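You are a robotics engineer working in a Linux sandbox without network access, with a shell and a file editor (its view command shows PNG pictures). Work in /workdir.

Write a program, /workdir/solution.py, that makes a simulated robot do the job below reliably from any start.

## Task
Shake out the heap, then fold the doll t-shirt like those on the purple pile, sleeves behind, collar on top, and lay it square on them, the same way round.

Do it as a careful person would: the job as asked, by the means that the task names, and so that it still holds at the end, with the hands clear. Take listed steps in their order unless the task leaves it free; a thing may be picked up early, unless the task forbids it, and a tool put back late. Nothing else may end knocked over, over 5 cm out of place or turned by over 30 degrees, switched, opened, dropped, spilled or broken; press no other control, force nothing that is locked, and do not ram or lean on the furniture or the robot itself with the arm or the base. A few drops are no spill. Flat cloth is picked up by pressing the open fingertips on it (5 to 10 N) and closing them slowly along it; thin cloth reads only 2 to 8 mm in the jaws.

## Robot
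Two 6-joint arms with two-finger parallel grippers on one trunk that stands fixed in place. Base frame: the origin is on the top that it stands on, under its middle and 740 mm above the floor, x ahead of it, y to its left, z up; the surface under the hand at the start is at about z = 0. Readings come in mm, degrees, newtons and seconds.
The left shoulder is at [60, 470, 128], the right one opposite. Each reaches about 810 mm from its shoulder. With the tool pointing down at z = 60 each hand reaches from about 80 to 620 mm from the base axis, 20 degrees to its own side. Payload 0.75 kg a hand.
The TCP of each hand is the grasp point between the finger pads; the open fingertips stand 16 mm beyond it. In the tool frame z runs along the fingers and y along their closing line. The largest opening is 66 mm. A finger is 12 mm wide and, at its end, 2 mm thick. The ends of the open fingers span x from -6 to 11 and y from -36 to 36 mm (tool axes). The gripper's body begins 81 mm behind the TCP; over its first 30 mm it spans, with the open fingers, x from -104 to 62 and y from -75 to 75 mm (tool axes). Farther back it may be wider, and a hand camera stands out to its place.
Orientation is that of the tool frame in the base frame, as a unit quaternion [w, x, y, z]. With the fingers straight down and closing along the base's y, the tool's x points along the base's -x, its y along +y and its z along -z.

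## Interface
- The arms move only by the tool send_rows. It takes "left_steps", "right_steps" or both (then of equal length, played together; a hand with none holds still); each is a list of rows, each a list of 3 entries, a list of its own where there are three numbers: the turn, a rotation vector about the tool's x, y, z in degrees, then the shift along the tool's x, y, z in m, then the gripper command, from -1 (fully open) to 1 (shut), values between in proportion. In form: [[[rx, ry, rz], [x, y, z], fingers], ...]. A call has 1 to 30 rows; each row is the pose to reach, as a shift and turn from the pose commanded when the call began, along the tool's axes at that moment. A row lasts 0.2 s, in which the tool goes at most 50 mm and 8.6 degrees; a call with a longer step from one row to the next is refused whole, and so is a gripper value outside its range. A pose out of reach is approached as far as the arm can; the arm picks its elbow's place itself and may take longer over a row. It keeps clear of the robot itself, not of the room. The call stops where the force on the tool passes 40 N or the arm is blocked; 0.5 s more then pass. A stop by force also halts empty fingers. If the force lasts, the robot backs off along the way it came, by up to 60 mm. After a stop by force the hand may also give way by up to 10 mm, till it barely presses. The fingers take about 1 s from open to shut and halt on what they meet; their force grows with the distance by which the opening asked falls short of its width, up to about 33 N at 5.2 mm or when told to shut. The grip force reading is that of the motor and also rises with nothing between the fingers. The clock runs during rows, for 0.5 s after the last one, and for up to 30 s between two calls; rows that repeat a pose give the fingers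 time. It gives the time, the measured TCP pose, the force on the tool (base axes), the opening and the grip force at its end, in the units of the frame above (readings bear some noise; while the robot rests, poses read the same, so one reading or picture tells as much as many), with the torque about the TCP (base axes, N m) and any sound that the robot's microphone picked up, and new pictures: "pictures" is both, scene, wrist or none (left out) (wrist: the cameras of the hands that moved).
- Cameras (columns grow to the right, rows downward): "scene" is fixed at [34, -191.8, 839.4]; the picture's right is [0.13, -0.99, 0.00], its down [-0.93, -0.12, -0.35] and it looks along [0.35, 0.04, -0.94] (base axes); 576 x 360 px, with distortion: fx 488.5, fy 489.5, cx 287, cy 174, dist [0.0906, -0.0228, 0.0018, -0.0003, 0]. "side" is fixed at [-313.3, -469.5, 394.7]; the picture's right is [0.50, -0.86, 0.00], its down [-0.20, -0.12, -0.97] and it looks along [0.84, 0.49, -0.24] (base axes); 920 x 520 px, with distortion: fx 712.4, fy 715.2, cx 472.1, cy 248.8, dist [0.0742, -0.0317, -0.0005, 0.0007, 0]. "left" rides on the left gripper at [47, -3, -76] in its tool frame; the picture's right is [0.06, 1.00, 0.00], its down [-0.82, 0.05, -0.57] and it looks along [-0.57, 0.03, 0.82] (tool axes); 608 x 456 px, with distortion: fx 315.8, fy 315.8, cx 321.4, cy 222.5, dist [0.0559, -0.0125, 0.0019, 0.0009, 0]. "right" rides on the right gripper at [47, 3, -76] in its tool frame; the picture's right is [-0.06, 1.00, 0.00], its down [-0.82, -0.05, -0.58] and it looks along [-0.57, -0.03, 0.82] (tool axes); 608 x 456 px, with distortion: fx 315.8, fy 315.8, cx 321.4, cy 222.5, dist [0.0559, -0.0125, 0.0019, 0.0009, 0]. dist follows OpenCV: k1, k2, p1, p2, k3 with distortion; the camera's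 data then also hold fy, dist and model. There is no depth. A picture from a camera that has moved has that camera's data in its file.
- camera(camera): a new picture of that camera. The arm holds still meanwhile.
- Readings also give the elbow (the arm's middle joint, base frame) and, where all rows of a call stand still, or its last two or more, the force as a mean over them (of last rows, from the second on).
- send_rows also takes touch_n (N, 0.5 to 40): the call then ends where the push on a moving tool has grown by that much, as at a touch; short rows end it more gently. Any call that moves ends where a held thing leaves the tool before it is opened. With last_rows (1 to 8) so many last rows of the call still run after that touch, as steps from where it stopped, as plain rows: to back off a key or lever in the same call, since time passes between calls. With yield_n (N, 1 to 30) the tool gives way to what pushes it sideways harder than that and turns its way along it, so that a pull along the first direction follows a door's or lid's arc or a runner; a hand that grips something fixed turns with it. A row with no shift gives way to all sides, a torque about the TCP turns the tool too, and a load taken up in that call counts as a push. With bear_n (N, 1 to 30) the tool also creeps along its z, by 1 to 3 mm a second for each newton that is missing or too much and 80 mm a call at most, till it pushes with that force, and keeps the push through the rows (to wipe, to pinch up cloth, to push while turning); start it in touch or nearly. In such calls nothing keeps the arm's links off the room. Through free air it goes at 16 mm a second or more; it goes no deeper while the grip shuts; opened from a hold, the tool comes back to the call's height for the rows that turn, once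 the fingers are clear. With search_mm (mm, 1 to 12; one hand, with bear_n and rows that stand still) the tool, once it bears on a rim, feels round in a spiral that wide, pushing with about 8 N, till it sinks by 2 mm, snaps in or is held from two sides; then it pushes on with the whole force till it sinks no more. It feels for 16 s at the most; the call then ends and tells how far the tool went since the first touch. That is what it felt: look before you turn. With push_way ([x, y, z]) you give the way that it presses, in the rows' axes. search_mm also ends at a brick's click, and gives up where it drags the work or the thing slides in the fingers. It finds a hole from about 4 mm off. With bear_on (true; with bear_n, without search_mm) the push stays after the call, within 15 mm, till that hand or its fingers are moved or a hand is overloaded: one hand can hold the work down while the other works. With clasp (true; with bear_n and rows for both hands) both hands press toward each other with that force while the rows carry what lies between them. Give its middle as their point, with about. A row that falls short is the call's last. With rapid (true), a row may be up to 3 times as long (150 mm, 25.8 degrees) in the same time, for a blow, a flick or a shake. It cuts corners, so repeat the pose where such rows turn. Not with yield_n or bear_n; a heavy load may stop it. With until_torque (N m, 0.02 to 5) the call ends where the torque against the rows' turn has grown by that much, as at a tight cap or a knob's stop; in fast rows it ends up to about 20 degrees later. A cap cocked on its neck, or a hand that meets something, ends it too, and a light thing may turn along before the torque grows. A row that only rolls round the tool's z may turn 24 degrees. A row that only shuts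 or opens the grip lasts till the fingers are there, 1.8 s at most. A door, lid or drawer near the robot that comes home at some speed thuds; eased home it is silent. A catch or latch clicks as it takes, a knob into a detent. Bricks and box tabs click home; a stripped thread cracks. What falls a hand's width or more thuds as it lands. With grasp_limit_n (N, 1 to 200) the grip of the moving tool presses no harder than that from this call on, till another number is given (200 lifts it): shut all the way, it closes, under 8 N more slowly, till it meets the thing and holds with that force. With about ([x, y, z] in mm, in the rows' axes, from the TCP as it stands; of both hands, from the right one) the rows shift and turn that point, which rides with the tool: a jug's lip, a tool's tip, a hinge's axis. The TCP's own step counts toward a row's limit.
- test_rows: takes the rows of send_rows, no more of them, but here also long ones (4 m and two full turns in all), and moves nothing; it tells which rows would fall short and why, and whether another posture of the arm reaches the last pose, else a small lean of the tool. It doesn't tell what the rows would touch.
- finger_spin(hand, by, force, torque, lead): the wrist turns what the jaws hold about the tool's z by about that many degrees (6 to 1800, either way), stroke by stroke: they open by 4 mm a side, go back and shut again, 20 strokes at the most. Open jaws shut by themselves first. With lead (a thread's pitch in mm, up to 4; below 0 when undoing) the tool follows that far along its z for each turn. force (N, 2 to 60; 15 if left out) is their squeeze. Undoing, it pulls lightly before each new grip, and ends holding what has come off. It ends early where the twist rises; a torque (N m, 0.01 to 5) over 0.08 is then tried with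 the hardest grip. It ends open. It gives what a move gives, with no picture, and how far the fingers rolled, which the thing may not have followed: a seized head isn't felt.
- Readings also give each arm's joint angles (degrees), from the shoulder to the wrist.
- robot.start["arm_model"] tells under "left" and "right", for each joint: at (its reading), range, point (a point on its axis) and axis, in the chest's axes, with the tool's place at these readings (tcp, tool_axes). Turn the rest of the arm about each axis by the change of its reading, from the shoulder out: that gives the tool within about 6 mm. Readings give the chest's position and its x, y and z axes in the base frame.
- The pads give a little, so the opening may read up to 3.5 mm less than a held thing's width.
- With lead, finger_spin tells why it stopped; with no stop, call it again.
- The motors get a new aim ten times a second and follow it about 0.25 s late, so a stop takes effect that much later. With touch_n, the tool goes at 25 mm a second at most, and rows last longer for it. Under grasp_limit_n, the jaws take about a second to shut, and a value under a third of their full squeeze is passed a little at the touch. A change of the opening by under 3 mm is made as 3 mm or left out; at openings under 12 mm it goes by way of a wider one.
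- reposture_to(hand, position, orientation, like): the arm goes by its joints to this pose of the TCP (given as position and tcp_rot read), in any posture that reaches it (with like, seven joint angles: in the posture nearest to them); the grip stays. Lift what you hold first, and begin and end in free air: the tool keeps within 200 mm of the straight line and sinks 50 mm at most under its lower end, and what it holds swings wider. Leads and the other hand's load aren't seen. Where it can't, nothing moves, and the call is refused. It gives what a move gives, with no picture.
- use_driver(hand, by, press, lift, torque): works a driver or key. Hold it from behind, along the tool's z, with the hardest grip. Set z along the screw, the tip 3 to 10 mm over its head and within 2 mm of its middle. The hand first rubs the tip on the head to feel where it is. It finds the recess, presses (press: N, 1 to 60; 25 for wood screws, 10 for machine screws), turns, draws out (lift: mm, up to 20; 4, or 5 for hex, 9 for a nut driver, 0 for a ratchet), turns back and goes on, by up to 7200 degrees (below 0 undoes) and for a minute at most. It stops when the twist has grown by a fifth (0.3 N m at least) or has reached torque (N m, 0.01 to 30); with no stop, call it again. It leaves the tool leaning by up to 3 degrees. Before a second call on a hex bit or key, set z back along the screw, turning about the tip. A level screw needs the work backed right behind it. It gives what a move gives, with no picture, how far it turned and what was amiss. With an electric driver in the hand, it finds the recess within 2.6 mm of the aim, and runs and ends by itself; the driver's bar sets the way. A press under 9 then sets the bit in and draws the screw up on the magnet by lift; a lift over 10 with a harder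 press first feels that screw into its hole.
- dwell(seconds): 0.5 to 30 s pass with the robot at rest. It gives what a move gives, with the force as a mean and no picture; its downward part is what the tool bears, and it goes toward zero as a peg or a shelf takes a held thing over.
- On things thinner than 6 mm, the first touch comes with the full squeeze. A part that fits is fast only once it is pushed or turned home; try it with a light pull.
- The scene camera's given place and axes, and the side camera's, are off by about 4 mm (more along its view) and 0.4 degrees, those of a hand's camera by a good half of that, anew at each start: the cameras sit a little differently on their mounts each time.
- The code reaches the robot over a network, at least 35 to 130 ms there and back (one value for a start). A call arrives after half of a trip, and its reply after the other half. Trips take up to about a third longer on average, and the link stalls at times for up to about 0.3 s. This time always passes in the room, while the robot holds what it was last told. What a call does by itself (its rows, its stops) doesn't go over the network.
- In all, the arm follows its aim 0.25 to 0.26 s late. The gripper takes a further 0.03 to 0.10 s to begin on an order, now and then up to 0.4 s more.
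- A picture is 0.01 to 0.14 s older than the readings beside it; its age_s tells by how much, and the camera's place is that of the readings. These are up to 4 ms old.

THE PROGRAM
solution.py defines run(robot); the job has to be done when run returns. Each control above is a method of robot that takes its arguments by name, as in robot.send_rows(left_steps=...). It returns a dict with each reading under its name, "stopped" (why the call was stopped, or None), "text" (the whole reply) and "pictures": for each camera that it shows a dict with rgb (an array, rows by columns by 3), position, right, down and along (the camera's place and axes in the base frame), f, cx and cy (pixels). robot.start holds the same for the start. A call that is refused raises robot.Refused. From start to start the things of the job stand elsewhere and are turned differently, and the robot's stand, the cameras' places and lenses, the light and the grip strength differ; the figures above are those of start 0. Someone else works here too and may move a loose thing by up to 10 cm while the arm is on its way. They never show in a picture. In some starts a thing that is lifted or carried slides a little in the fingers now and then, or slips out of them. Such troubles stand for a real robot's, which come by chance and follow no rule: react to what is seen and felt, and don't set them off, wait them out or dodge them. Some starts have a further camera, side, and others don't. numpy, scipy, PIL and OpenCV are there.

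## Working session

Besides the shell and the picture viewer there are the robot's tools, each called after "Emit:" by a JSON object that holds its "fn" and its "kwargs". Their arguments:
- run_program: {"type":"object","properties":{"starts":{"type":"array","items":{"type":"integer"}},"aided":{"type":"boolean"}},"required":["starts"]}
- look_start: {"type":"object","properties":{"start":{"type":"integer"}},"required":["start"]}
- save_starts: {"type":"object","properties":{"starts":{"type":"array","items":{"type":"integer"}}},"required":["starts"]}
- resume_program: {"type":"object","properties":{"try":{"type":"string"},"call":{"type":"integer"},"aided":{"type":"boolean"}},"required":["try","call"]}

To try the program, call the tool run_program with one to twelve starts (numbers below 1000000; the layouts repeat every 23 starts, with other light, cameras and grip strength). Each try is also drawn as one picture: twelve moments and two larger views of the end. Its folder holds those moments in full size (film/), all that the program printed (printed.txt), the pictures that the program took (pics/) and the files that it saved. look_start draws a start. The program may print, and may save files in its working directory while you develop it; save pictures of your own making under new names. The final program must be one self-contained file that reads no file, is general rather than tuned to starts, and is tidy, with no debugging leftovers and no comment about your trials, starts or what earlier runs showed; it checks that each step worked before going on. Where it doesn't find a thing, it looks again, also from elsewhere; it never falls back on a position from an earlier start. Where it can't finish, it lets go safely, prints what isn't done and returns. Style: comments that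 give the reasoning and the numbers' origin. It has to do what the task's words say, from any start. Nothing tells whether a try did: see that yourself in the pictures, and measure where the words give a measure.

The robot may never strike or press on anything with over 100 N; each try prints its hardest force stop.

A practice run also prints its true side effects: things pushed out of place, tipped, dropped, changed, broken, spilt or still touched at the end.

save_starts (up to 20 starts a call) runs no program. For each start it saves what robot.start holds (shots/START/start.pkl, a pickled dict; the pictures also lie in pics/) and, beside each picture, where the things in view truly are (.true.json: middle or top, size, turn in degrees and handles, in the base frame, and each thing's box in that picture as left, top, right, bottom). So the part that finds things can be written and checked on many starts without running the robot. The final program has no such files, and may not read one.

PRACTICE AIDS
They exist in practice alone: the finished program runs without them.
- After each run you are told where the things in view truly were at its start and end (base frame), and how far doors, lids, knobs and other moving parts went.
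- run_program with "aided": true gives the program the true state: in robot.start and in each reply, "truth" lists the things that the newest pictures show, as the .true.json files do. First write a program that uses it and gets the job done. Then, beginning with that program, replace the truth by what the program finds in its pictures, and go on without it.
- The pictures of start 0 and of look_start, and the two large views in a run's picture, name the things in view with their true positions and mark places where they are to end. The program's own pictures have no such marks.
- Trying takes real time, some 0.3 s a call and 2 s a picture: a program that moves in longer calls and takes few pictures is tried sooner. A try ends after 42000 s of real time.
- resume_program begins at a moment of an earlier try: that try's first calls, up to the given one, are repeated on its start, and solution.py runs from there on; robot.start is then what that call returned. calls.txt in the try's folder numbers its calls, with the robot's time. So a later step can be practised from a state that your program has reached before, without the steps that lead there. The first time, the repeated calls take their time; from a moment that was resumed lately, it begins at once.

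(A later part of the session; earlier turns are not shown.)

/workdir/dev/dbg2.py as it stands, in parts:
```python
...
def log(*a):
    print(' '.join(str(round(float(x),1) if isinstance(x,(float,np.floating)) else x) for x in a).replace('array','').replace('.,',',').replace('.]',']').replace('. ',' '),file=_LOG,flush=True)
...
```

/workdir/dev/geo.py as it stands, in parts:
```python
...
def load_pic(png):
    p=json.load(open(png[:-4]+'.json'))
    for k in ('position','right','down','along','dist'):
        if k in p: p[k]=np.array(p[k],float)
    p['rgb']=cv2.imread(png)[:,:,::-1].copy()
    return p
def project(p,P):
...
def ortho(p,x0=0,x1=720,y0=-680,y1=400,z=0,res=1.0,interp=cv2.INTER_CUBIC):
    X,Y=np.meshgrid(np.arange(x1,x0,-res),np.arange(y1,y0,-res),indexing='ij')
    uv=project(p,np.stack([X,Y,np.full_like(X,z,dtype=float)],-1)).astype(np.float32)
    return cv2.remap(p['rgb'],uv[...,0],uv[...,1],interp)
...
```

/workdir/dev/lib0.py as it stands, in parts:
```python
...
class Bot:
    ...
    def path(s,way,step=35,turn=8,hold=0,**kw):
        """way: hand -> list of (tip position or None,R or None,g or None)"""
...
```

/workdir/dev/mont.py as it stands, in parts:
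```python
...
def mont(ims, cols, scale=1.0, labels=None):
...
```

```bash
cd /workdir && sed -n 720,990p dev/main.py; cat dev/dbg2.py; cat dev/tail.py
```

```text
# ---------------------------------------------------------------- folding the sides behind
# The creases' distance from the middle at shoulder and hem. The strip is then a little narrower than the pile, as its
# shoulders spread again in the last fold.
CREASE_TOP, CREASE_HEM = 75.0, 76.0


def tuck(arms, sight, shirt, side, top):
    """Fold one side (1 left, -1 right) under, by two pinches on the crease, closed across it.

    The pinches rise inward to the top, where side and sleeve hang free, then sink outward, so that this flap trails
    and comes to lie underneath. They end just beyond where they began, which draws the body flat.
    """
    frame = shirt.frame
    out = side * frame.left
    spots = {'left': (-42.0, side * CREASE_TOP), 'right': (18.0 - shirt.length, side * CREASE_HEM)}
    grips = take(arms, sight, {hand: grasp_options(hand, sight.mask, frame.place(spots[hand]), [frame.angle + 90.0], facing, 40.0)
                               for hand, facing in zip(HANDS, (frame.angle - 180.0, frame.angle))})
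    log(' from', frame.local(grips['left']), frame.local(grips['right']))
    held = dict(arms.pose)

    def station(outward, z, roll):  # the hands draw apart to keep the crease taut, and roll over with the fold
        return {hand: held[hand].but(tip=at(grips[hand] + arms.offset[hand] + apart * frame.ahead + outward * out, z),
                                     lean=held[hand].lean - roll * out)
                for hand, apart in zip(HANDS, (3.0, -3.0 - max(0.0, LENGTH - shirt.length)))}

    carry(arms, together(station(-30, 40, 0), station(-0.9 * top, 0.85 * top, 10), station(-top - 10, top, 25)), step=25)
    carry(arms, together(station(-0.8 * top, 0.85 * top, 30), station(-40, 58, 40), station(-10, 26, 45), station(4, 17, 45)), step=20)
    rep(arms, 'tucked')
    slip_off(arms, out)


def fold_sides(arms, pile, sight, shirt):
    # The sleeves reach 128 beyond the creases. The second lift stays that low, so that the first fold stays down.
    for side, top, height, left in ((-1, 140.0, 5.0, HALF_WIDTH), (1, 125.0, 8.0, CREASE_HEM)):
        tuck(arms, sight, shirt, side, top)
        sight, shirt = see_lying(arms, pile, shirt.frame, height, left, CREASE_HEM)
        widest = (side * shirt.frame.local(outline(sight.mask))[:, 1]).max()
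        log(' widest', widest)
        if shirt.misfit > 7.0 or widest > HALF_WIDTH:
            raise Halt('a side did not fold under')
    return shirt


# Where the strip lies for the last fold: along the robot's front, with room for the pile behind its hem, and with both
# hands in reach of its waist all the way over the pile.
RUNWAY = Frame((656.0, 12.0), 27.0)


def turn_strip(arms, pile, shirt):
    """Slide the strip to the runway with a hand on each end; lifted, its folds would open."""
    frames = [shirt.frame.toward(RUNWAY, part) for part in np.linspace(0.0, 1.0, 22)]
    press_and_slide(arms, {hand: [Pose(at(frame.place([ahead, 0.0]), z), frame.angle + turn, NIL, 30.0) for frame in frames]
                           for hand, ahead, z, turn in (('left', -62.0, 18.0, -90.0), ('right', -280.0, 12.0, 90.0))})
    sight, shirt = see_lying(arms, pile, RUNWAY, 8.0, CREASE_HEM, CREASE_HEM)
    if shirt.misfit > 7.0:
        raise Halt('the strip came apart')
    return sight, shirt


# ---------------------------------------------------------------- pushing the pile
# The open fingers push on one of the pile's sides: the fold, the right, the collar or the left. It then moves square
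# to that side and follows wide bends. Places are complex numbers here, and angles radians.
PUSH_WAYS = np.exp(1j * np.radians([0.0, 85.0, 180.0, -85.0]))  # the sides taper by 5 degrees toward the fold
PUSH_EDGES = np.array([77.0, 74.0, 87.0, 74.0])  # from the middle to where the fingers touch
PILE_RIM = np.array([a + 1j * b for a in (-80.0, 0.0, 80.0) for b in (-80.0, 0.0, 80.0)])
PUSH_PRICES = np.array([420.0, 120.0, 220.0, 120.0])  # in mm of way; fingers can wedge under the fold or miss the collar
# In a bend the push has to act (radius of gyration)^2 / (bend's radius) off the middle: 42 mm at this radius. The
# fingers stand 35 mm to each side of the hand, which then goes 20 mm off the middle.
TIGHTEST, OFF_CENTRE = 190.0, 20.0
PUSH_HEIGHT = 12.0  # the middle of the lower shirt


def swept(spot, angle, shift, turn):
    """Where a steady motion, with its shift in the pile's own axes, takes the pile."""
    return spot + shift * np.sinc(turn / (2 * np.pi)) * np.exp(1j * (angle + turn / 2)), angle + turn


def side_of(shift):
    return np.round(np.angle(shift) / (np.pi / 2)).astype(int) % 4


def push_price(shift, turn):
    """Bends, and sideways drift, which is not followed, count extra."""
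    own = shift / PUSH_WAYS[side_of(shift)]
    bend = TIGHTEST * turn / np.maximum(own.real, 1.0)
    return np.where(np.abs(bend) < 1.01, PUSH_PRICES[side_of(shift)] + own.real + 60.0 * bend ** 2 + 1.5 * own.imag ** 2, np.inf)


def hindrance(free, spot, angle, shift, turn):
    """A further price where pile or fingers come near something, or the hand has to work close to the wall."""
    def space(points):
        return sample(free, np.stack([points.real, points.imag], -1))

    parts = np.linspace(0.0, 1.0, 7)[:, None]
    spots, angles = swept(spot, angle, parts * shift, parts * turn)
    rim = space(spots + np.exp(1j * angles) * PILE_RIM[:, None, None]).min(0)
    side = side_of(shift)
    fingers = spots[0] - np.exp(1j * angles[0]) * PUSH_WAYS[side] * (PUSH_EDGES[side] + 35.0 + np.array([[-40j], [40j]]))
    squeeze = (np.minimum(rim[[0, -1]].min(0), 18.0) - rim.min(0), 8.0 - rim[-1], 12.0 - space(fingers).min(0),
               200.0 - np.abs(fingers.mean(0) - complex(*SHOULDER['right'][:2])))
    return 30.0 * np.maximum(squeeze, 0.0).sum(0) + 0.05 * np.maximum(0.0, SIDE_WALL + 100.0 - fingers.imag.mean(0)) ** 2


def plan_push(free, pile, goal, slack):
    """The first push (shift, turn) of the cheapest series of up to three that ends well within slack of the goal."""
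    side, length, bend = (a.ravel() for a in np.meshgrid(range(4), np.geomspace(25.0, 320.0, 16), np.linspace(-1.0, 1.0, 9)))
    shift, turn = PUSH_WAYS[side] * length, bend * length / TIGHTEST
    start, end = ((complex(*frame.origin), np.radians(frame.angle)) for frame in (pile, goal))
    # The first push is one of these or none, the last one of these or a small miss, and the middle one joins the two.
    misses = np.array([a.ravel() for a in np.meshgrid(*[np.linspace(-0.5, 0.5, 5)] * 3)])
    firsts = np.append(push_price(shift, turn) + hindrance(free, *start, shift, turn), 0.0)
    lasts = np.append(push_price(shift, turn) + hindrance(free, *swept(*end, -shift, -turn), shift, turn), np.where((misses ** 2).sum(0) < 0.4, 300.0 * (misses ** 2).sum(0), np.inf))
    misses *= np.array(slack)[:, None]
    a, alpha = swept(*start, np.append(shift, 0.0), np.append(turn, 0.0))
    b, beta = swept(*end, np.append(-shift, misses[0] + 1j * misses[1]), np.append(-turn, np.radians(misses[2])))
    middle_turn = beta - alpha[:, None]
    middle = (b - a[:, None]) / swept(0.0, alpha[:, None], 1.0, middle_turn)[0]
    prices = firsts[:, None] + push_price(middle, middle_turn) + lasts
    i, j = np.unravel_index(np.argsort(prices, axis=None)[:6000], prices.shape)
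    prices = prices[i, j] + hindrance(free, a[i], alpha[i], middle[i, j], middle_turn[i, j])
    i, j = i[prices.argmin()], j[prices.argmin()]
    log('  plan', prices.min(), [(int(side_of(s)), int(abs(s)), int(np.degrees(t))) for s, t in ([(shift[i], turn[i])] if i < len(shift) else []) + [(middle[i, j], middle_turn[i, j])] + ([(shift[j], turn[j])] if j < len(shift) else [])])
    return (shift[i], turn[i]) if i < len(shift) else (middle[i, j], middle_turn[i, j])


def pusher(pile, side, bend, gap, flip):
    """The right hand at a side of the pile. It leans away so that only its tips touch; by the wall it has to lean over
    the pile instead, and then stands farther off."""
    angle = pile.angle + np.degrees(np.angle(PUSH_WAYS[side]))
    way = Frame(pile.origin, angle)
    for tilt in np.arange(25.0, -31.0, -3.0):
        stand_off = gap and max(gap + 0.5 * min(tilt, 0.0), 24.0 - 0.3 * tilt)
        back = PUSH_EDGES[side] + stand_off + (11.0 if flip % 360 else 6.0)  # the fingertips' faces, as specified
        pose = Pose(at(way.place([-back, -OFF_CENTRE * bend]), PUSH_HEIGHT), angle + flip, tilt * way.ahead, WIDEST)
        if room('right', pose) > 4 and strain('right', pose) == 0:
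            break
    return pose


def push(arms, pile, shift, turn, top):
    """One push on a pile of this height. Returns where the pile should now be."""
    side, bend = int(side_of(shift)), np.clip(TIGHTEST * turn / abs(shift), -1.0, 1.0)
    parts = np.linspace(0.0, 1.0, int(max(abs(shift) / 20.0, abs(np.degrees(turn)) / 4.0)) + 2)
    frames = [Frame((spot.real, spot.imag), np.degrees(angle))
              for spot, angle in zip(*swept(complex(*pile.origin), np.radians(pile.angle), parts * shift, parts * turn))]

    def way(flip):
        return [pusher(frames[0], side, bend, 38.0, flip)] + [pusher(frame, side, bend, 0.0, flip) for frame in frames]

    def awkwardness(flip):  # the hand may face the pile or away from it
        poses = way(flip)
        twist = max(abs(pose.yaw - radial('right', pose.tip)) for pose in poses)
        upright = sum(25.0 - pose.lean @ unit(pose.yaw - flip) for pose in (poses[0], poses[-1]))
        return 0.1 * twist + 5.0 * max(0.0, twist - 145.0) + 3.0 * max(0.0, -room('right', poses[0])) + upright

    flip = min((0.0, 180.0, -180.0), key=awkwardness)
    first, *poses = way(flip)
    arms.move({'right': [first.raised(top + 45.0), first.raised(top)]})
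    lift, reached = 4.0, pile
    if arms.attempt({'right': [first.raised(lift)]}, step=20) and arms.measured('right').tip[2] < 29.0:  # not on top of it
        rep(arms, ' down', ['right'])
        for leg in np.array_split(np.arange(len(poses)), len(poses) // 5 + 1):  # the arm sags differently along the way
            lift = np.clip(lift + 0.7 * (PUSH_HEIGHT - arms.measured('right').tip[2]), -4.0, 16.0)
            if not arms.attempt({'right': [poses[k].raised(lift) for k in leg]}, step=25):
                break
            reached = frames[leg[-1]]
            log('  z', arms.measured('right').tip[2])
    log('   tilt', first.lean @ unit(first.yaw - flip), 'flip', flip, 'to', frames[-1].origin, frames[-1].angle)
    clear = arms.pose['right'].shifted(-18.0 * unit(arms.pose['right'].yaw - flip))
    arms.move({'right': [clear, clear.raised(top + 30.0)]}, step=30)
    return reached


def bring(arms, pile, look, goal, slack, taken=NOTHING):
    """Push the pile, round the cells that are taken, till it is seen within slack (ahead, left, angle) of the goal."""
    x, y = GRID[..., 0], GRID[..., 1]
    free = depth_map(~(taken | (y < SIDE_WALL) | (x > BACK_WALL) | (np.hypot(x, y) < MAST_FOOT)
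                       | (np.linalg.norm(GRID - SHOULDER['right'][:2], axis=-1) < BASE_PLATE)))
    hidden = depth_map(taken) > -12.0  # seen at the pile's height, things on the table shift by up to 12 mm
    for patience in (1.0, 1.0, 1.1, 1.2, 1.3, 1.4, 1.4, 1.4):
        if np.linalg.norm(goal.miss(pile) / slack) < patience:
            log('BROUGHT', patience, goal.miss(pile), arms.reading['time'])
            return pile
        guess = push(arms, pile, *plan_push(free, pile, goal, slack), look.face + 18.0)
        pile = see_pile(arms, look, guess, hidden)
    raise Halt('the pile could not be pushed into place')


# ---------------------------------------------------------------- the last fold, onto the pile
WAIST = -183.0  # the last crease: a folded shirt's length from the collar, and the fold's round
FOLD_END = -72.0  # where the pinches end on the pile; the fold bulges 15 beyond them
RIDGE = 125.0  # high enough to draw the hem up over the pile's edge rather than against it, and keep its end trailing


def halve_onto(arms, sight, shirt, pile):
    """Lift the strip at the waist and draw it over the pile: the hem half trails underneath, the collar half on top."""
    edge = shirt.frame.local(outline(sight.mask))
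    band = edge[np.abs(edge[:, 0] - WAIST) < 10.0][:, 1]
    waist = Frame(shirt.frame.place([WAIST, (band.min() + band.max()) / 2]), shirt.frame.angle)
    # The pinches are far enough in to hold the flaps as well. The left hand leans, and touches with its outer corner.
    half = max(np.ptp(band) / 2, 68.0)
    grips = take(arms, sight, {hand: grasp_options(hand, sight.mask, waist.place([0.0, left]), [waist.angle], waist.angle - 90.0, 44.0)
                               for hand, left in zip(HANDS, (half - 31.0, 24.0 - half))}, FOUR_PLIES, 8.0)
    grips, held = {hand: waist.local(grip) for hand, grip in grips.items()}, dict(arms.pose)
    log(' band', band.min(), band.max(), 'grips', grips['left'], grips['right'])

    def station(part, z, most=0.0):
        # The hands come into line with the pile early, so that the cloth has time to follow. They spread by a tenth to
        # keep the crease taut, and roll back as far as the mast allows, to lay the pinched ridge down.
        ahead, left, angle = pile.miss(waist)
        astray = max(0.0, 1.0 - 2.0 * part)
        now = Frame(pile.place([ahead + part * (FOLD_END - ahead), astray * left]), pile.angle + astray * angle)
        turn = Frame(NIL, now.angle - waist.angle)
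        poses = {}
        for hand, pose in held.items():
            tip = at(now.place(grips[hand] * [1.0, 1.1]) + arms.offset[hand], z)
            rolled = [eased(hand, Pose(tip, pose.yaw + turn.angle, turn.place(pose.lean) + roll * now.ahead, 0.0))
                      for roll in np.arange(most, -25.0, -4.0)]
            poses[hand] = next((pose for pose in rolled if room(hand, pose) > 5 and strain(hand, pose) == 0), rolled[-1])
        return poses

    carry(arms, together(station(0.04, 32.0), station(0.22, 0.8 * RIDGE), station(0.45, RIDGE)), step=22)
    snap(arms)
    carry(arms, together(station(0.75, RIDGE)), step=22, rest=1)
    snap(arms)
    # The trailing cloth may take the top shirt along. Its fold end still shows beyond the hands.
    view = View(arms.picture('scene'), PILE.face, hidden=pile.local(GRID)[..., 0] > -40.0)
    rear, print_rear = (side[-2:] + mirrored(side[-2:]) for side in (FOLDED_SIDE, PRINT_SIDE))
    moved, misfit = fit_near([(top_face(view, view.cloth), view.known, [(-45.0, 74.0)] + rear + [(-45.0, -74.0)]),
                              (view.orange, view.known, print_rear)], pile, 35.0, 6.0)
    log('MID', pile.miss(moved), misfit)
    truths(arms, ' rel', pile)
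    if misfit < 3.6:
        pile = Frame(pile.place([min(pile.miss(moved)[0], 0.0), 0.0]), pile.angle)
    carry(arms, together(station(0.88, 88.0, 16.0), station(0.97, 68.0, 24.0)), step=20)
    lags = {hand: arms.pose[hand].tip - arms.measured(hand).tip for hand in HANDS}
    carry(arms, {hand: [pose.shifted(lags[hand])] for hand, pose in station(1.0, 62.0, 24.0).items()}, step=20)
    rep(arms, 'dragged')
    log(' roll', [round(p.lean @ pile.ahead) for p in arms.pose.values()], 'ends', [pile.local(arms.measured(hand).tip[:2] - arms.offset[hand]) for hand in HANDS])
    snap(arms)
    let_go(arms, {hand: -0.5 * pile.ahead for hand in HANDS})
    return pile


def run(robot):
    arms = Arms(robot)
    try:
        pile = see_pile(arms, PILE)
        sight, shirt = turn_strip(arms, pile, fold_sides(arms, pile, *spread(arms, pile)))
        snap(arms)
        hidden = depth_map(sight.mask) > -12.0
        home = see_pile(arms, PILE, pile, hidden)
        stage = Frame(shirt.frame.place([-shirt.length - 114.0, 0.0]), shirt.frame.angle)
        pile = bring(arms, home, PILE, stage, (26.0, 24.0, 10.0), sight.mask)
        pile = halve_onto(arms, sight, shirt, pile)
        look = learn_look(arms, pile)
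        truths(arms, 'LAID')
        snap(arms)
        bring(arms, pile, look, home, (26.0, 26.0, 17.0))
        park(arms, aloft=True)
        truths(arms, 'END')
        snap(arms)
    except Halt as why:
        print('Not done:', why)
        log('HALT', why)
        release(arms, 60.0)
np.set_printoptions(precision=0,suppress=True,linewidth=220)
_LOG=open('log.txt','w')
def log(*a):
    print(' '.join(str(round(float(x),1) if isinstance(x,(float,np.floating)) else x) for x in a).replace('array','').replace('.,',',').replace('.]',']').replace('. ',' '),file=_LOG,flush=True)
def things(A):
    T=A.reading.get('truth') or []
    return T.get('things',T) if isinstance(T,dict) else T
def truths(A,tag,rel=None):
    T=things(A)
    P=sorted([t for t in T if 'folded' in t['name']],key=lambda t:-t['centre'][2]); P=[Frame(t['centre'][:2],t['yaw']+90) for t in P]
    if tag==' rel':
        if rel is not None and P: log('  true rel',[rel.miss(p) for p in P])
        return
    for t in T:
        if 'purple' in t['name']:
            if tag=='LOOK': log(tag,'oc',np.array(t['own_corners']).astype(int).tolist(),'neck',np.array(t['neck']).astype(int).tolist(),'open',t['lies_open']*100,'top',t['top_z'])
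            elif P:
                f=P[0]; L=lambda q:np.c_[f.local(np.array(q)[:,:2]),np.array(q)[:,2]].round().astype(int).tolist()
                log(tag,'pile',f.origin,f.angle,'lower',[f.miss(p) for p in P[1:]],'corners',L(t['corners']),'oc',L(t['own_corners']),'neck',L([t['neck']]),'centre',L([t['centre']]),'top',t['top_z'],{k:v for k,v in t.items() if k not in('name','centre','corners','top_z','own_corners','neck','box')})
            else: log(tag,t)
def rep(A,tag,hands=('left','right')):
    s=f"{tag} t={A.reading['time']:.1f}"
    for h in hands:
        p=A.measured(h).tip; s+=f" | {h[0]} {p.round().astype(int)} e={(p-A.pose[h].tip).round().astype(int)} w={A.width(h)}"
    log(s)
def snap(A):
    if 'side' in A.robot.start['pictures']: A.picture('side')
def note(reply):
    for l in reply['text'].split('\n'):
        if l.strip() and not l.startswith(('time','left_','right_','chest','pictures','left joints','right joints','stops so')): log('   TEXT',l[:200])
def audit(A,rows):
    n=len(next(iter(rows.values())))
    P=[{h:rows[h][k] if h in rows else A.pose[h] for h in HANDS} for k in range(n)]
    c=[clearance(p['left'],p['right']) for p in P]; k=int(np.argmin(c))
    if c[k]<20: log('   NEAR',c[k],P[k]['left'].tip,P[k]['right'].tip)
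    for h in rows:
        for name,f,lim in (('STRAIN',lambda p:strain(h,p),3),('ROOM',lambda p:-room(h,p),-2),('ROLL',lambda p:abs(wrist_angles(h,p)[1]),155)):
            p=max(rows[h],key=f)
            if f(p)>lim: log('   '+name,h,f(p),p.tip,p.yaw,p.lean)
PILES=[(313,-485,22),(398,-467,-22),(263,-432,6),(301,-444,8),(339,-481,-14),(325,-430,-2),(392,-432,-15),(437,-415,38),(375,-488,-17),(410,-411,29),(377,-479,-22),(390,-464,-21),(347,-470,11),(430,-455,25),(405,-473,-30),(336,-401,6),(386,-427,-27),(312,-421,-8),(418,-426,10),(444,-480,28),(371,-375,-20),(393,-377,-19),(307,-406,24)]
import sys,re
run=sys.argv[1]; pat=sys.argv[3]
for s in sys.argv[2].split(','):
    L=open(f'/workdir/runs/{run}_start{s}/log.txt').read().split('\n'); k=[i for i,l in enumerate(L) if re.match(pat,l)]
    print('==',s)
    if not k: continue
    o=''
    for l in L[k[0 if len(sys.argv)<5 else int(sys.argv[4])]:]:
        if l.startswith(('LOOK',' offset')): continue
        l=re.sub(r"\{'.*",'',l); l=re.sub(r' w=6\d\.\d','',l); l=re.sub(r't=\d+\.\d \| ','',l); l=re.sub(r'\s+',' ',l).replace('[ ','[').replace(', ',',').replace('(the readings are from after the stop); the commanded pose is now the measured one','').strip()
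        o+=('\n' if l.startswith(('plan','grasp','LAID','END','HALT','STACK','MID')) else '; ')+l[:330]
    print(o)
```

```bash
cd /workdir; for s in 15 103 110 113 114 115 116 118 119 121 122 125; do echo "== $s"; grep -E "^(LAID|END|MID|HALT|BROUGHT| band| roll)" runs/032_start$s/log.txt | sed -E "s/\{'.*//; s/ +/ /g; s/\[ /[/g; s/, /,/g" | cut -c1-300; done; ls runs/032_start15 runs/032_start15/pics | head -80
```

```text
== 15
BROUGHT 1.1 [-16 2 -2] 158.2
 band -88.2 56.7 grips [-5 33] [-7 -35]
MID [-5 -2 -2] 2.7
 roll [7,2] ends [([-65,29]),([-78,-36])]
LAID 
BROUGHT 1.1 [-7 19 3] 215.7
END pile [336 -382] 12.0 lower [([9,13,-2])] corners [[-77,57,65],[-92,-49,60],[99,-69,47],[84,71,45]] oc [[41,59,46],[35,-45,47],[46,33,41],[46,-25,46]] neck [[98,-4,32]] centre [[-7,4,53]] top 80.0 
== 103
BROUGHT 1.2 [-25 8 5] 171.3
 band -77.4 63.1 grips [1 25] [6 -43]
MID [-3 -0 1] 2.1
 roll [0,2] ends [([-61,20]),([-64,-45])]
LAID 
BROUGHT 1.4 [-1 12 9] 286.2
END pile [396 -453] -11.0 lower [([16,5,2])] corners [[-80,-70,54],[99,-56,49],[63,90,45],[-83,56,61]] oc [[58,43,49],[61,-44,46],[41,22,47],[33,-20,51]] neck [[92,8,40]] centre [[-5,-2,54]] top 81.0 
== 110
BROUGHT 1.1 [-14 1 -0] 148.2
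 band -84.7 74.7 grips [-0 36] [7 -48]
MID [-1 -1 -1] 2.4
 roll [8,5] ends [([-68,33]),([-65,-52])]
LAID 
BROUGHT 1.1 [-14 15 2] 204.8
END pile [398 -412] 14.0 lower [([8,6,1])] corners [[-86,63,46],[-73,-65,63],[92,-94,40],[66,93,57]] oc [[34,78,48],[61,-37,49],[68,3,45],[59,-8,53]] neck [[98,10,33]] centre [[2,-1,51]] top 79.0 
== 113
BROUGHT 1.1 [-15 -1 0] 145.7
 band -71.9 71.0 grips [-10 39] [3 -41]
MID [-51 -23 -12] 3.9
 roll [0,4] ends [([-77,36]),([-69,-45])]
LAID 
BROUGHT 1.2 [-6 4 2] 220.8
END pile [379 -365] -16.0 lower [([14,-13,1])] corners [[-67,-65,54],[88,-87,36],[80,86,43],[-93,63,55]] oc [[44,92,47],[57,-2,50],[69,17,42],[47,-26,60]] neck [[99,3,29]] centre [[3,4,51]] top 74.0 
== 114
BROUGHT 1.0 [8 -0 -7] 139.5
 band -71.4 72.7 grips [1 30] [5 -49]
MID [-2 -1 0] 2.1
 roll [16,7] ends [([-56,28]),([-67,-53])]
LAID 
BROUGHT 1.1 [-9 23 -2] 206.9
END pile [290 -386] 22.0 lower [([7,2,0])] corners [[-70,59,56],[-96,-62,61],[59,-107,40],[75,81,47]] oc [[85,65,49],[41,-79,43],[47,-5,47],[22,-55,58]] neck [[78,-14,42]] centre [[-10,-16,53]] top 78.0 
== 115
BROUGHT 1.1 [12 -10 -1] 141.4
 band -75.2 71.6 grips [4 32] [2 -48]
MID [2 -2 -2] 2.3
 roll [16,10] ends [([-59,28]),([-71,-52])]
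LAID 
BROUGHT 1.2 [-2 8 -13] 217.5
END pile [308 -472] 7.0 lower [([6,4,0])] corners [[-75,58,60],[-98,-71,57],[63,-99,40],[50,86,50]] oc [[58,71,46],[42,-25,50],[17,16,46],[33,-45,57]] neck [[81,-27,42]] centre [[-13,-9,53]] top 78.0 
== 116
BROUGHT 1.1 [2 -0 -4] 148.4
 band -75.2 70.7 grips [6 36] [3 -40]
MID [-7 -2 0] 2.1
 roll [12,3] ends [([-55,32]),([-71,-42])]
LAID 
HALT the pile could not be pushed into place
== 118
BROUGHT 1.4 [27 2 -6] 181.0
 band -73.4 72.4 grips [5 33] [5 -38]
MID [-9 0 1] 2.3
 roll [20,9] ends [([-61,31]),([-69,-42])]
LAID 
HALT the pile could not be pushed into place
== 119
BROUGHT 1.1 [21 -2 -2] 154.1
 band -70.1 74.9 grips [0 34] [3 -41]
MID [-11 -8 -6] 4.1
 roll [20,14] ends [([-65,32]),([-69,-43])]
LAID 
BROUGHT 1.0 [-4 17 11] 196.7
END pile [309 -454] -3.0 lower [([37,13,3])] corners [[-41,-76,53],[112,-96,27],[113,66,37],[-45,56,58]] oc [[90,53,43],[82,-65,49],[87,2,42],[75,-48,62]] neck [[121,-11,22]] centre [[33,-12,52]] top 77.0 
== 121
BROUGHT 1.1 [-17 -6 -2] 147.1
 band -80.5 70.8 grips [1 34] [4 -43]
MID [1 -5 -2] 3.0
 roll [8,7] ends [([-53,27]),([-69,-45])]
LAID 
BROUGHT 1.3 [-13 10 1] 229.6
END pile [387 -418] -13.0 lower [([14,-8,3])] corners [[-87,-65,58],[67,-108,40],[76,74,58],[-81,50,54]] oc [[77,40,46],[53,-86,41],[60,-5,46],[43,-37,50]] neck [[92,-7,39]] centre [[1,-12,52]] top 82.0 
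== 122
BROUGHT 1.1 [1 5 1] 151.2
 band -70.2 76.9 grips [2 33] [4 -48]
MID [-2 -7 -6] 2.7
 roll [8,8] ends [([-66,31]),([-68,-51])]
LAID 
BROUGHT 1.1 [2 -19 6] 216.9
END pile [448 -424] 44.0 lower [([2,23,-6])] corners [[-82,64,56],[-85,-74,58],[81,-84,55],[74,71,54]] oc [[58,54,48],[53,-52,48],[37,16,52],[32,-35,53]] neck [[89,-12,41]] centre [[-8,-6,54]] top 77.0 
== 125
BROUGHT 1.2 [17 0 6] 164.6
 band -76.7 77.2 grips [4 39] [3 -51]
MID [-31 3 -9] 2.7
 roll [4,7] ends [([-61,35]),([-70,-55])]
LAID 
HALT the pile could not be pushed into place
runs/032_start15:
calls.txt
film
film.png
log.txt
pics
printed.txt
solution.py

runs/032_start15/pics:
000_left.json
000_left.png
000_right.json
000_right.png
000_scene.json
000_scene.png
000_side.json
000_side.png
002_scene.json
002_scene.png
004_right.json
004_right.png
006_scene.json
006_scene.png
008_left.json
008_left.png
009_right.json
009_right.png
024_scene.json
024_scene.png
026_right.json
026_right.png
033_scene.json
033_scene.png
035_right.json
035_right.png
039_left.json
039_left.png
040_right.json
040_right.png
051_scene.json
051_scene.png
053_left.json
053_left.png
054_right.json
054_right.png
066_scene.json
066_scene.png
072_scene.json
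072_scene.png
074_left.json
074_left.png
076_side.json
076_side.png
079_scene.json
079_scene.png
081_right.json
081_right.png
088_scene.json
088_scene.png
090_right.json
090_right.png
100_scene.json
100_scene.png
102_right.json
102_right.png
108_side.json
108_side.png
110_side.json
110_side.png
111_scene.json
111_scene.png
114_side.json
114_side.png
117_scene.json
117_scene.png
118_side.json
118_side.png
126_scene.json
126_scene.png
```

View /workdir/runs/032_start122/film.png

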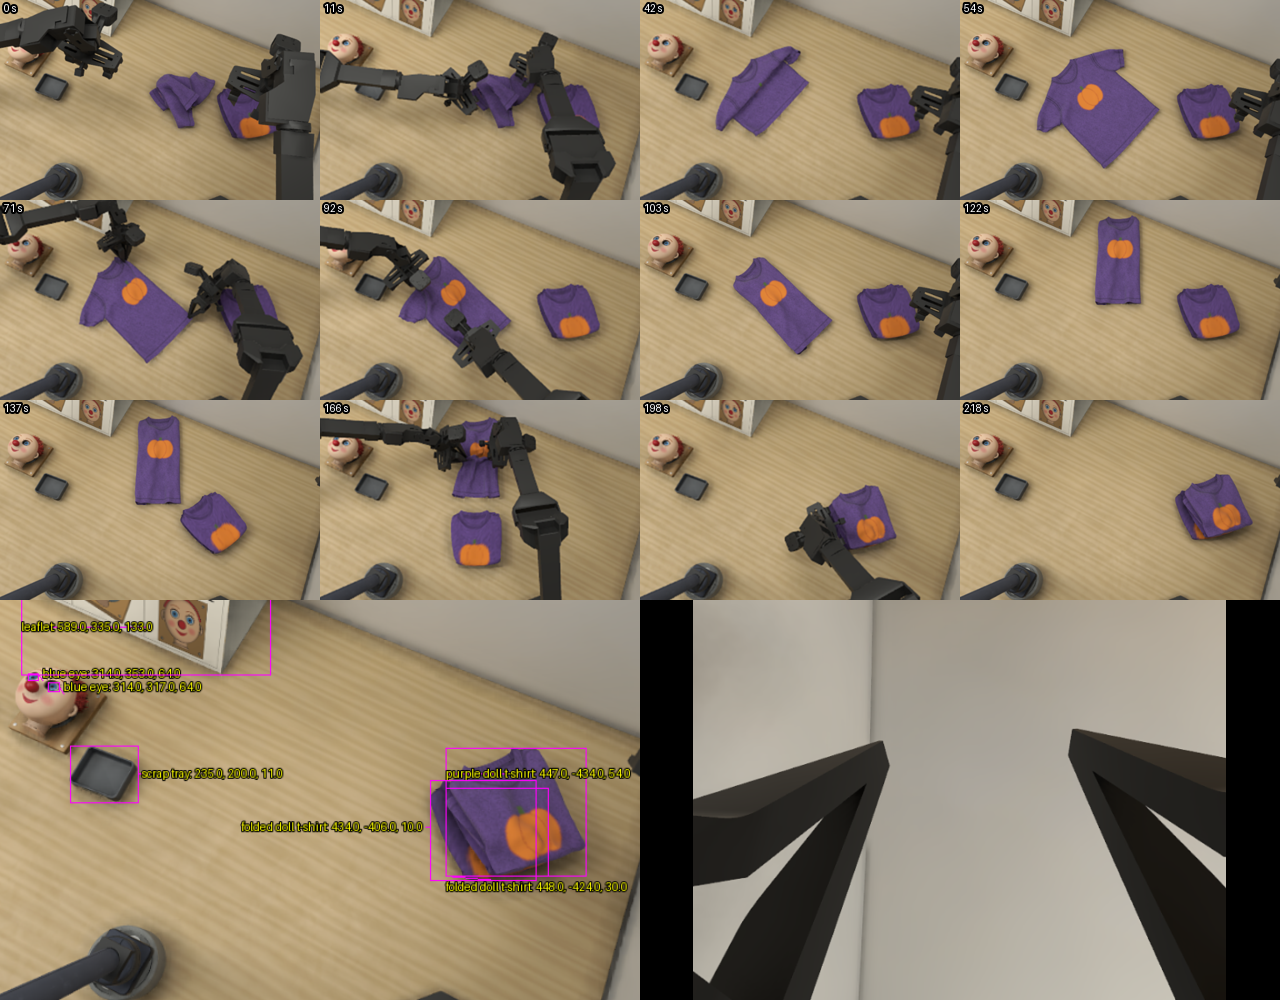

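```bash
cd /workdir && cat dev/mont.py; cat dev/stages.py; cat dev/cmp.py; cat dev/geo.py; ls runs/032_start122/film; cat runs/032_start122/printed.txt | tail -20
```

```text
import cv2, numpy as np, sys
def mont(ims, cols, scale=1.0, labels=None):
    ims=[cv2.resize(i,None,fx=scale,fy=scale,interpolation=cv2.INTER_AREA if scale<1 else cv2.INTER_CUBIC) for i in ims]
    h=max(i.shape[0] for i in ims); w=max(i.shape[1] for i in ims)
    rows=(len(ims)+cols-1)//cols
    out=np.zeros((rows*h,cols*w,3),np.uint8)
    for k,i in enumerate(ims):
        r,c=divmod(k,cols); out[r*h:r*h+i.shape[0],c*w:c*w+i.shape[1]]=i
        if labels: cv2.putText(out,str(labels[k]),(c*w+4,r*h+16),0,0.55,(0,255,255),2)
    return out
if __name__=='__main__':
    out,cols,scale=sys.argv[1],int(sys.argv[2]),float(sys.argv[3])
    fs=sys.argv[4:]
    cv2.imwrite(out,mont([cv2.imread(f) for f in fs],cols,scale,[f.split('/')[-1][:-4] if '000_' not in f else f.split('/')[-3] for f in fs]))
"""stages.py run starts idx-list(from the end or front) res box [cols]"""
import sys,glob
sys.path.insert(0,'/workdir/dev')
from geo import *; from mont import mont
pre,st,idx,res,box=sys.argv[1],sys.argv[2].split(','),[int(k) for k in sys.argv[3].split(',')],float(sys.argv[4]),eval(sys.argv[5])
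cols=int(sys.argv[6]) if len(sys.argv)>6 else len(st); z=float(sys.argv[7]) if len(sys.argv)>7 else 5
ims=[];lab=[]
for k in idx:
    for s in st:
        fs=sorted(glob.glob(f'/workdir/runs/{pre}_start{s}/pics/*_scene.png'))
        if -len(fs)<=k<len(fs):
            im=ortho(load_pic(fs[k]),*box,z,res)[:,:,::-1]; ims.append((255*(im/255.)**.7).astype(np.uint8)); lab.append(s+':'+fs[k].split('/')[-1][:3])
        else: ims.append(np.zeros((4,4,3),np.uint8)); lab.append('')
cv2.imwrite('/workdir/view/a.png',mont(ims,cols,1,lab))
"""cmp.py 'run:start:idx,...' cols res : scene pictures in the shirt's own axes (collar up), with +-80 lines"""
import sys,glob
sys.path.insert(0,'/workdir/dev')
from geo import *; from mont import mont
from fake import S
items=sys.argv[1].split(','); cols=int(sys.argv[2]); res=float(sys.argv[3]); W=float(sys.argv[4]) if len(sys.argv)>4 else 120
ims=[];lab=[]
for it in items:
    run,s,k=it.split(':'); pic=load_pic(sorted(glob.glob(f'/workdir/runs/{run}_start{s}/pics/*_scene.png'))[int(k)])
    v=S['View'](pic,6.); G=S['GRID']; m=[b for b in S['purple_things'](v) if G[b].mean(0)[1]>-230][0]; P=G[m]; c=P.mean(0)
    w,e=np.linalg.eigh(np.cov(P.T)); d=e[:,1]*np.sign(e[:,1]@[1,1]); F=S['Frame'](c,S['heading'](d))
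    a,b=np.meshgrid(np.arange(200,-200,-res),np.arange(W,-W,-res),indexing='ij')
    uv=project(pic,np.dstack([F.place(np.stack([a,b],-1)),np.full(a.shape,6.)])).astype(np.float32)
    im=cv2.remap(pic['rgb'],uv[...,0],uv[...,1],cv2.INTER_CUBIC)[:,:,::-1]; im=(255*(im/255.)**.7).astype(np.uint8).copy()
    for y in (-80,80): im[::6,int((W-y)/res)]=(0,255,0)
    L=F.local(P); print(it,[int(np.ptp(L[np.abs(L[:,0]-x)<6,1])) for x in (120,60,0,-60,-120,-155) if (np.abs(L[:,0]-x)<6).any()],end='; ')
    ims.append(im); lab.append(it)
cv2.imwrite('/workdir/view/a.png',mont(ims,cols,1,lab))
import numpy as np, cv2, json, pickle, glob
def load_pic(png):
    p=json.load(open(png[:-4]+'.json'))
    for k in ('position','right','down','along','dist'):
        if k in p: p[k]=np.array(p[k],float)
    p['rgb']=cv2.imread(png)[:,:,::-1].copy()
    return p
def project(p,P):
    d=np.asarray(P,float)-p['position']
    z=d@p['along']; z=np.where(z<1,1,z)
    x=d@p['right']/z; y=d@p['down']/z
    k1,k2,p1,p2,k3=p.get('dist',np.zeros(5))
    r2=np.minimum(x*x+y*y,2.5)
    s=1+k1*r2+k2*r2*r2+k3*r2**3
    xd=x*s+2*p1*x*y+p2*(r2+2*x*x); yd=y*s+p1*(r2+2*y*y)+2*p2*x*y
    return np.stack([p['cx']+p['f']*xd,p['cy']+p.get('fy',p['f'])*yd],-1)
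def ortho(p,x0=0,x1=720,y0=-680,y1=400,z=0,res=1.0,interp=cv2.INTER_CUBIC):
    X,Y=np.meshgrid(np.arange(x1,x0,-res),np.arange(y1,y0,-res),indexing='ij')
    uv=project(p,np.stack([X,Y,np.full_like(X,z,dtype=float)],-1)).astype(np.float32)
    return cv2.remap(p['rgb'],uv[...,0],uv[...,1],interp)
def grid(im,x1,y1,res,step=100):
    im=im.copy()
    h,w=im.shape[:2]
    for x in range(-1000,1000,step):
        r=int((x1-x)/res)
        if 0<=r<h: cv2.line(im,(0,r),(w,r),(0,255,255),1); cv2.putText(im,str(x),(2,r-2),0,.45,(255,255,255),1)
    for y in range(-1000,1000,step):
        c=int((y1-y)/res)
        if 0<=c<w: cv2.line(im,(c,0),(c,h),(0,255,255),1); cv2.putText(im,str(y),(c+2,12),0,.45,(255,255,255),1)
    return im
00_0s.png
01_11s.png
02_42s.png
03_54s.png
04_71s.png
05_92s.png
06_103s.png
07_122s.png
08_137s.png
09_166s.png
10_198s.png
11_218s.png
```

```bash
cd /workdir && cat > dev/ends.py <<'E'
"""ends.py run starts [which: laid|end] : the stack by the scene camera, rectified at z=55, and cropped side pictures"""
import sys,glob,re
sys.path.insert(0,'/workdir/dev')
from geo import *; from mont import mont
from fake import S
run=sys.argv[1]; which=sys.argv[3]; cam=sys.argv[4]; cols=int(sys.argv[5]); res=float(sys.argv[6]) if len(sys.argv)>6 else .8
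ims=[];lab=[]
for s in sys.argv[2].split(','):
    d=f'/workdir/runs/{run}_start{s}'
    fs=sorted(glob.glob(d+f'/pics/*_{cam}.png')); sc=sorted(glob.glob(d+'/pics/*_scene.png'))
    L=open(d+'/log.txt').read().split('\n'); k=[i for i,l in enumerate(L) if l.startswith('STACK')]
    if not fs or not k: continue
    after=sum(l.startswith('PILE') for l in L[k[0]:])
    # index of the scene picture after laying
    n=sum(1 for l in L[k[0]:] if l.startswith('  plan'))
    ref=sc[-1-n] if which=='laid' else sc[-1]
    num=int(ref.split('/')[-1][:3])
    pic=load_pic(ref); v=S['View'](pic,50.); th=S['purple_things'](v)
    if not th: continue
    c=S['GRID'][th[0]].mean(0)
    if cam=='scene':
        im=ortho(pic,c[0]-135,c[0]+135,c[1]-135,c[1]+135,52,res)[:,:,::-1]
    else:
        f=[f for f in fs if int(f.split('/')[-1][:3])>=num]
        if not f: continue
        p=load_pic(f[0]); u,w=project(p,np.array([c[0],c[1],35.])); D=np.linalg.norm(p['position']-[c[0],c[1],35]); r=135*p['f']/D
        M=np.array([[2*r/(270/res),0,u-r],[0,2*r/(270/res),w-.7*r]])
        im=cv2.warpAffine(p['rgb'],M,(int(270/res),int(190/res)),flags=cv2.INTER_CUBIC|cv2.WARP_INVERSE_MAP)[:,:,::-1]
    ims.append((255*(im/255.)**.7).astype(np.uint8)); lab.append(s)
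cv2.imwrite('/workdir/view/'+(sys.argv[7] if len(sys.argv)>7 else 'a')+'.png',mont(ims,cols,1,lab))
E
A=15,103,110,113,114,115,116,118,119,121,122,125; python3 dev/ends.py 032 $A laid scene 4 .8 a; python3 dev/ends.py 032 $A laid side 4 .7 b;  python3 dev/ends.py 032 $A end scene 4 .8 c
```

```text
(no output)
```

View /workdir/view/a.png

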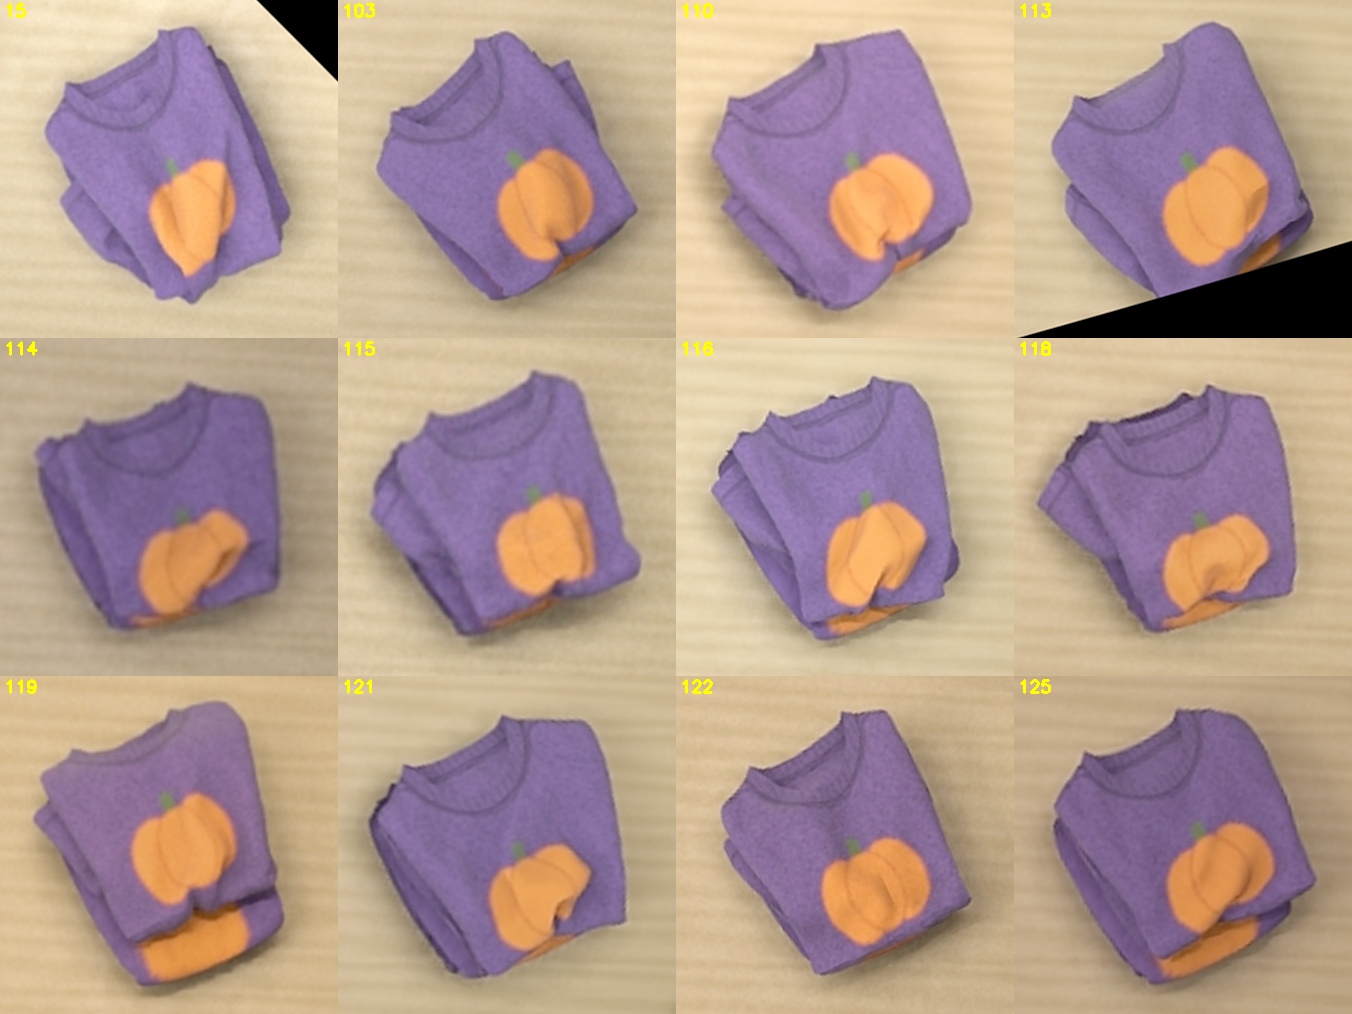

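View /workdir/view/b.png

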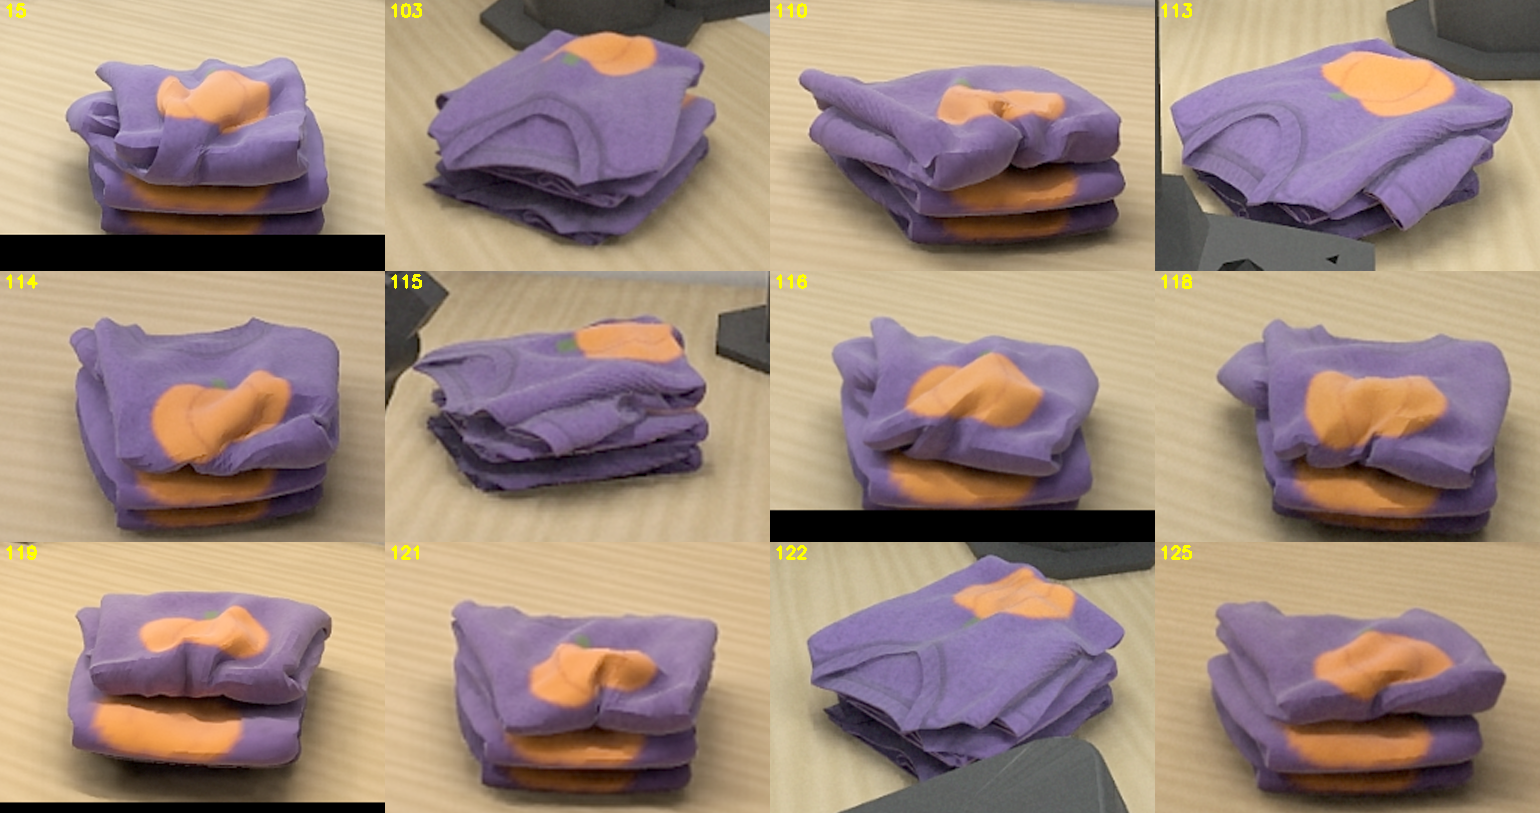

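```bash
cd /workdir && cat > dev/sides.py <<'E'
"""sides.py run starts idx-list centre radius cols px : crops of side pictures round a point"""
import sys,glob
sys.path.insert(0,'/workdir/dev')
from geo import *; from mont import mont
run=sys.argv[1]; idx=[int(k) for k in sys.argv[3].split(',')]; c=np.array(eval(sys.argv[4]),float); R=float(sys.argv[5]); cols=int(sys.argv[6]); W=int(sys.argv[7])
ims=[];lab=[]
for s in sys.argv[2].split(','):
    fs=sorted(glob.glob(f'/workdir/runs/{run}_start{s}/pics/*_side.png'))
    for k in idx:
        if not -len(fs)<=k<len(fs): ims.append(np.zeros((4,4,3),np.uint8)); lab.append(''); continue
        p=load_pic(fs[k]); u,w=project(p,c); r=R*p['f']/np.linalg.norm(p['position']-c)
        M=np.array([[2*r/W,0,u-r],[0,2*r/W,w-.72*r]])
        im=cv2.warpAffine(p['rgb'],M,(W,int(W*.72)),flags=cv2.INTER_CUBIC|cv2.WARP_INVERSE_MAP)[:,:,::-1]
        ims.append((255*(im/255.)**.7).astype(np.uint8)); lab.append(s+':'+fs[k].split('/')[-1][:3])
cv2.imwrite('/workdir/view/a.png',mont(ims,cols,1,lab))
E
python3 dev/sides.py 032 118,114,115,122 2,3,4 "(320,-160,60)" 200 3 500; grep -E "^(LOOK|pinch|  miss| grasp)" runs/032_start118/log.txt | cut -c1-250 | tail -12
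```

```text
  miss [([-3, -3]), ([ 1, -1])]
LOOK oc [[153, -198, 6], [316, -247, 1], [326, 14, 3], [172, 66, 1]] neck [388, 75, 2] open 76.0 top 22.0
 grasp [('left', ([309,  80]), -109, ([-2, -5])), ('right', ([ 215, -188]), 71, ([2, 5]))]
pinch t=79.7 | l [310  81   0] e=[ 7 -2  7] w=4.2 | r [ 222 -206    0] e=[4 0 7] w=4.2
  miss [([2, 0]), ([4, 0])]
LOOK oc [[231, -234, 4], [306, -252, 1], [316, 11, 1], [371, -9, 15]] neck [364, 72, 3] open 54.0 top 24.0
LOOK oc [[317, -112, 2], [356, -182, 2], [563, -7, 1], [585, -64, 13]] neck [638, -2, 2] open 55.0 top 21.0
 grasp [('left', ([465, -29]), -65, ([ 17, -36])), ('right', ([ 504, -111]), -65, ([-6, 14]))]
pinch t=190.7 | l [470 -37   2] e=[  6 -13   7] w=4.9 | r [ 504 -116   -2] e=[-2  8  7] w=3.5
  miss [([ 7, -8]), ([ 1, 11])]
pinch t=197.6 | l [471 -36   2] e=[ 11 -24   7] w=6.6 | r [ 503 -116   -1] e=[-9 23  7] w=7.3
  miss [([ 9, -6]), ([-1, 12])]
```

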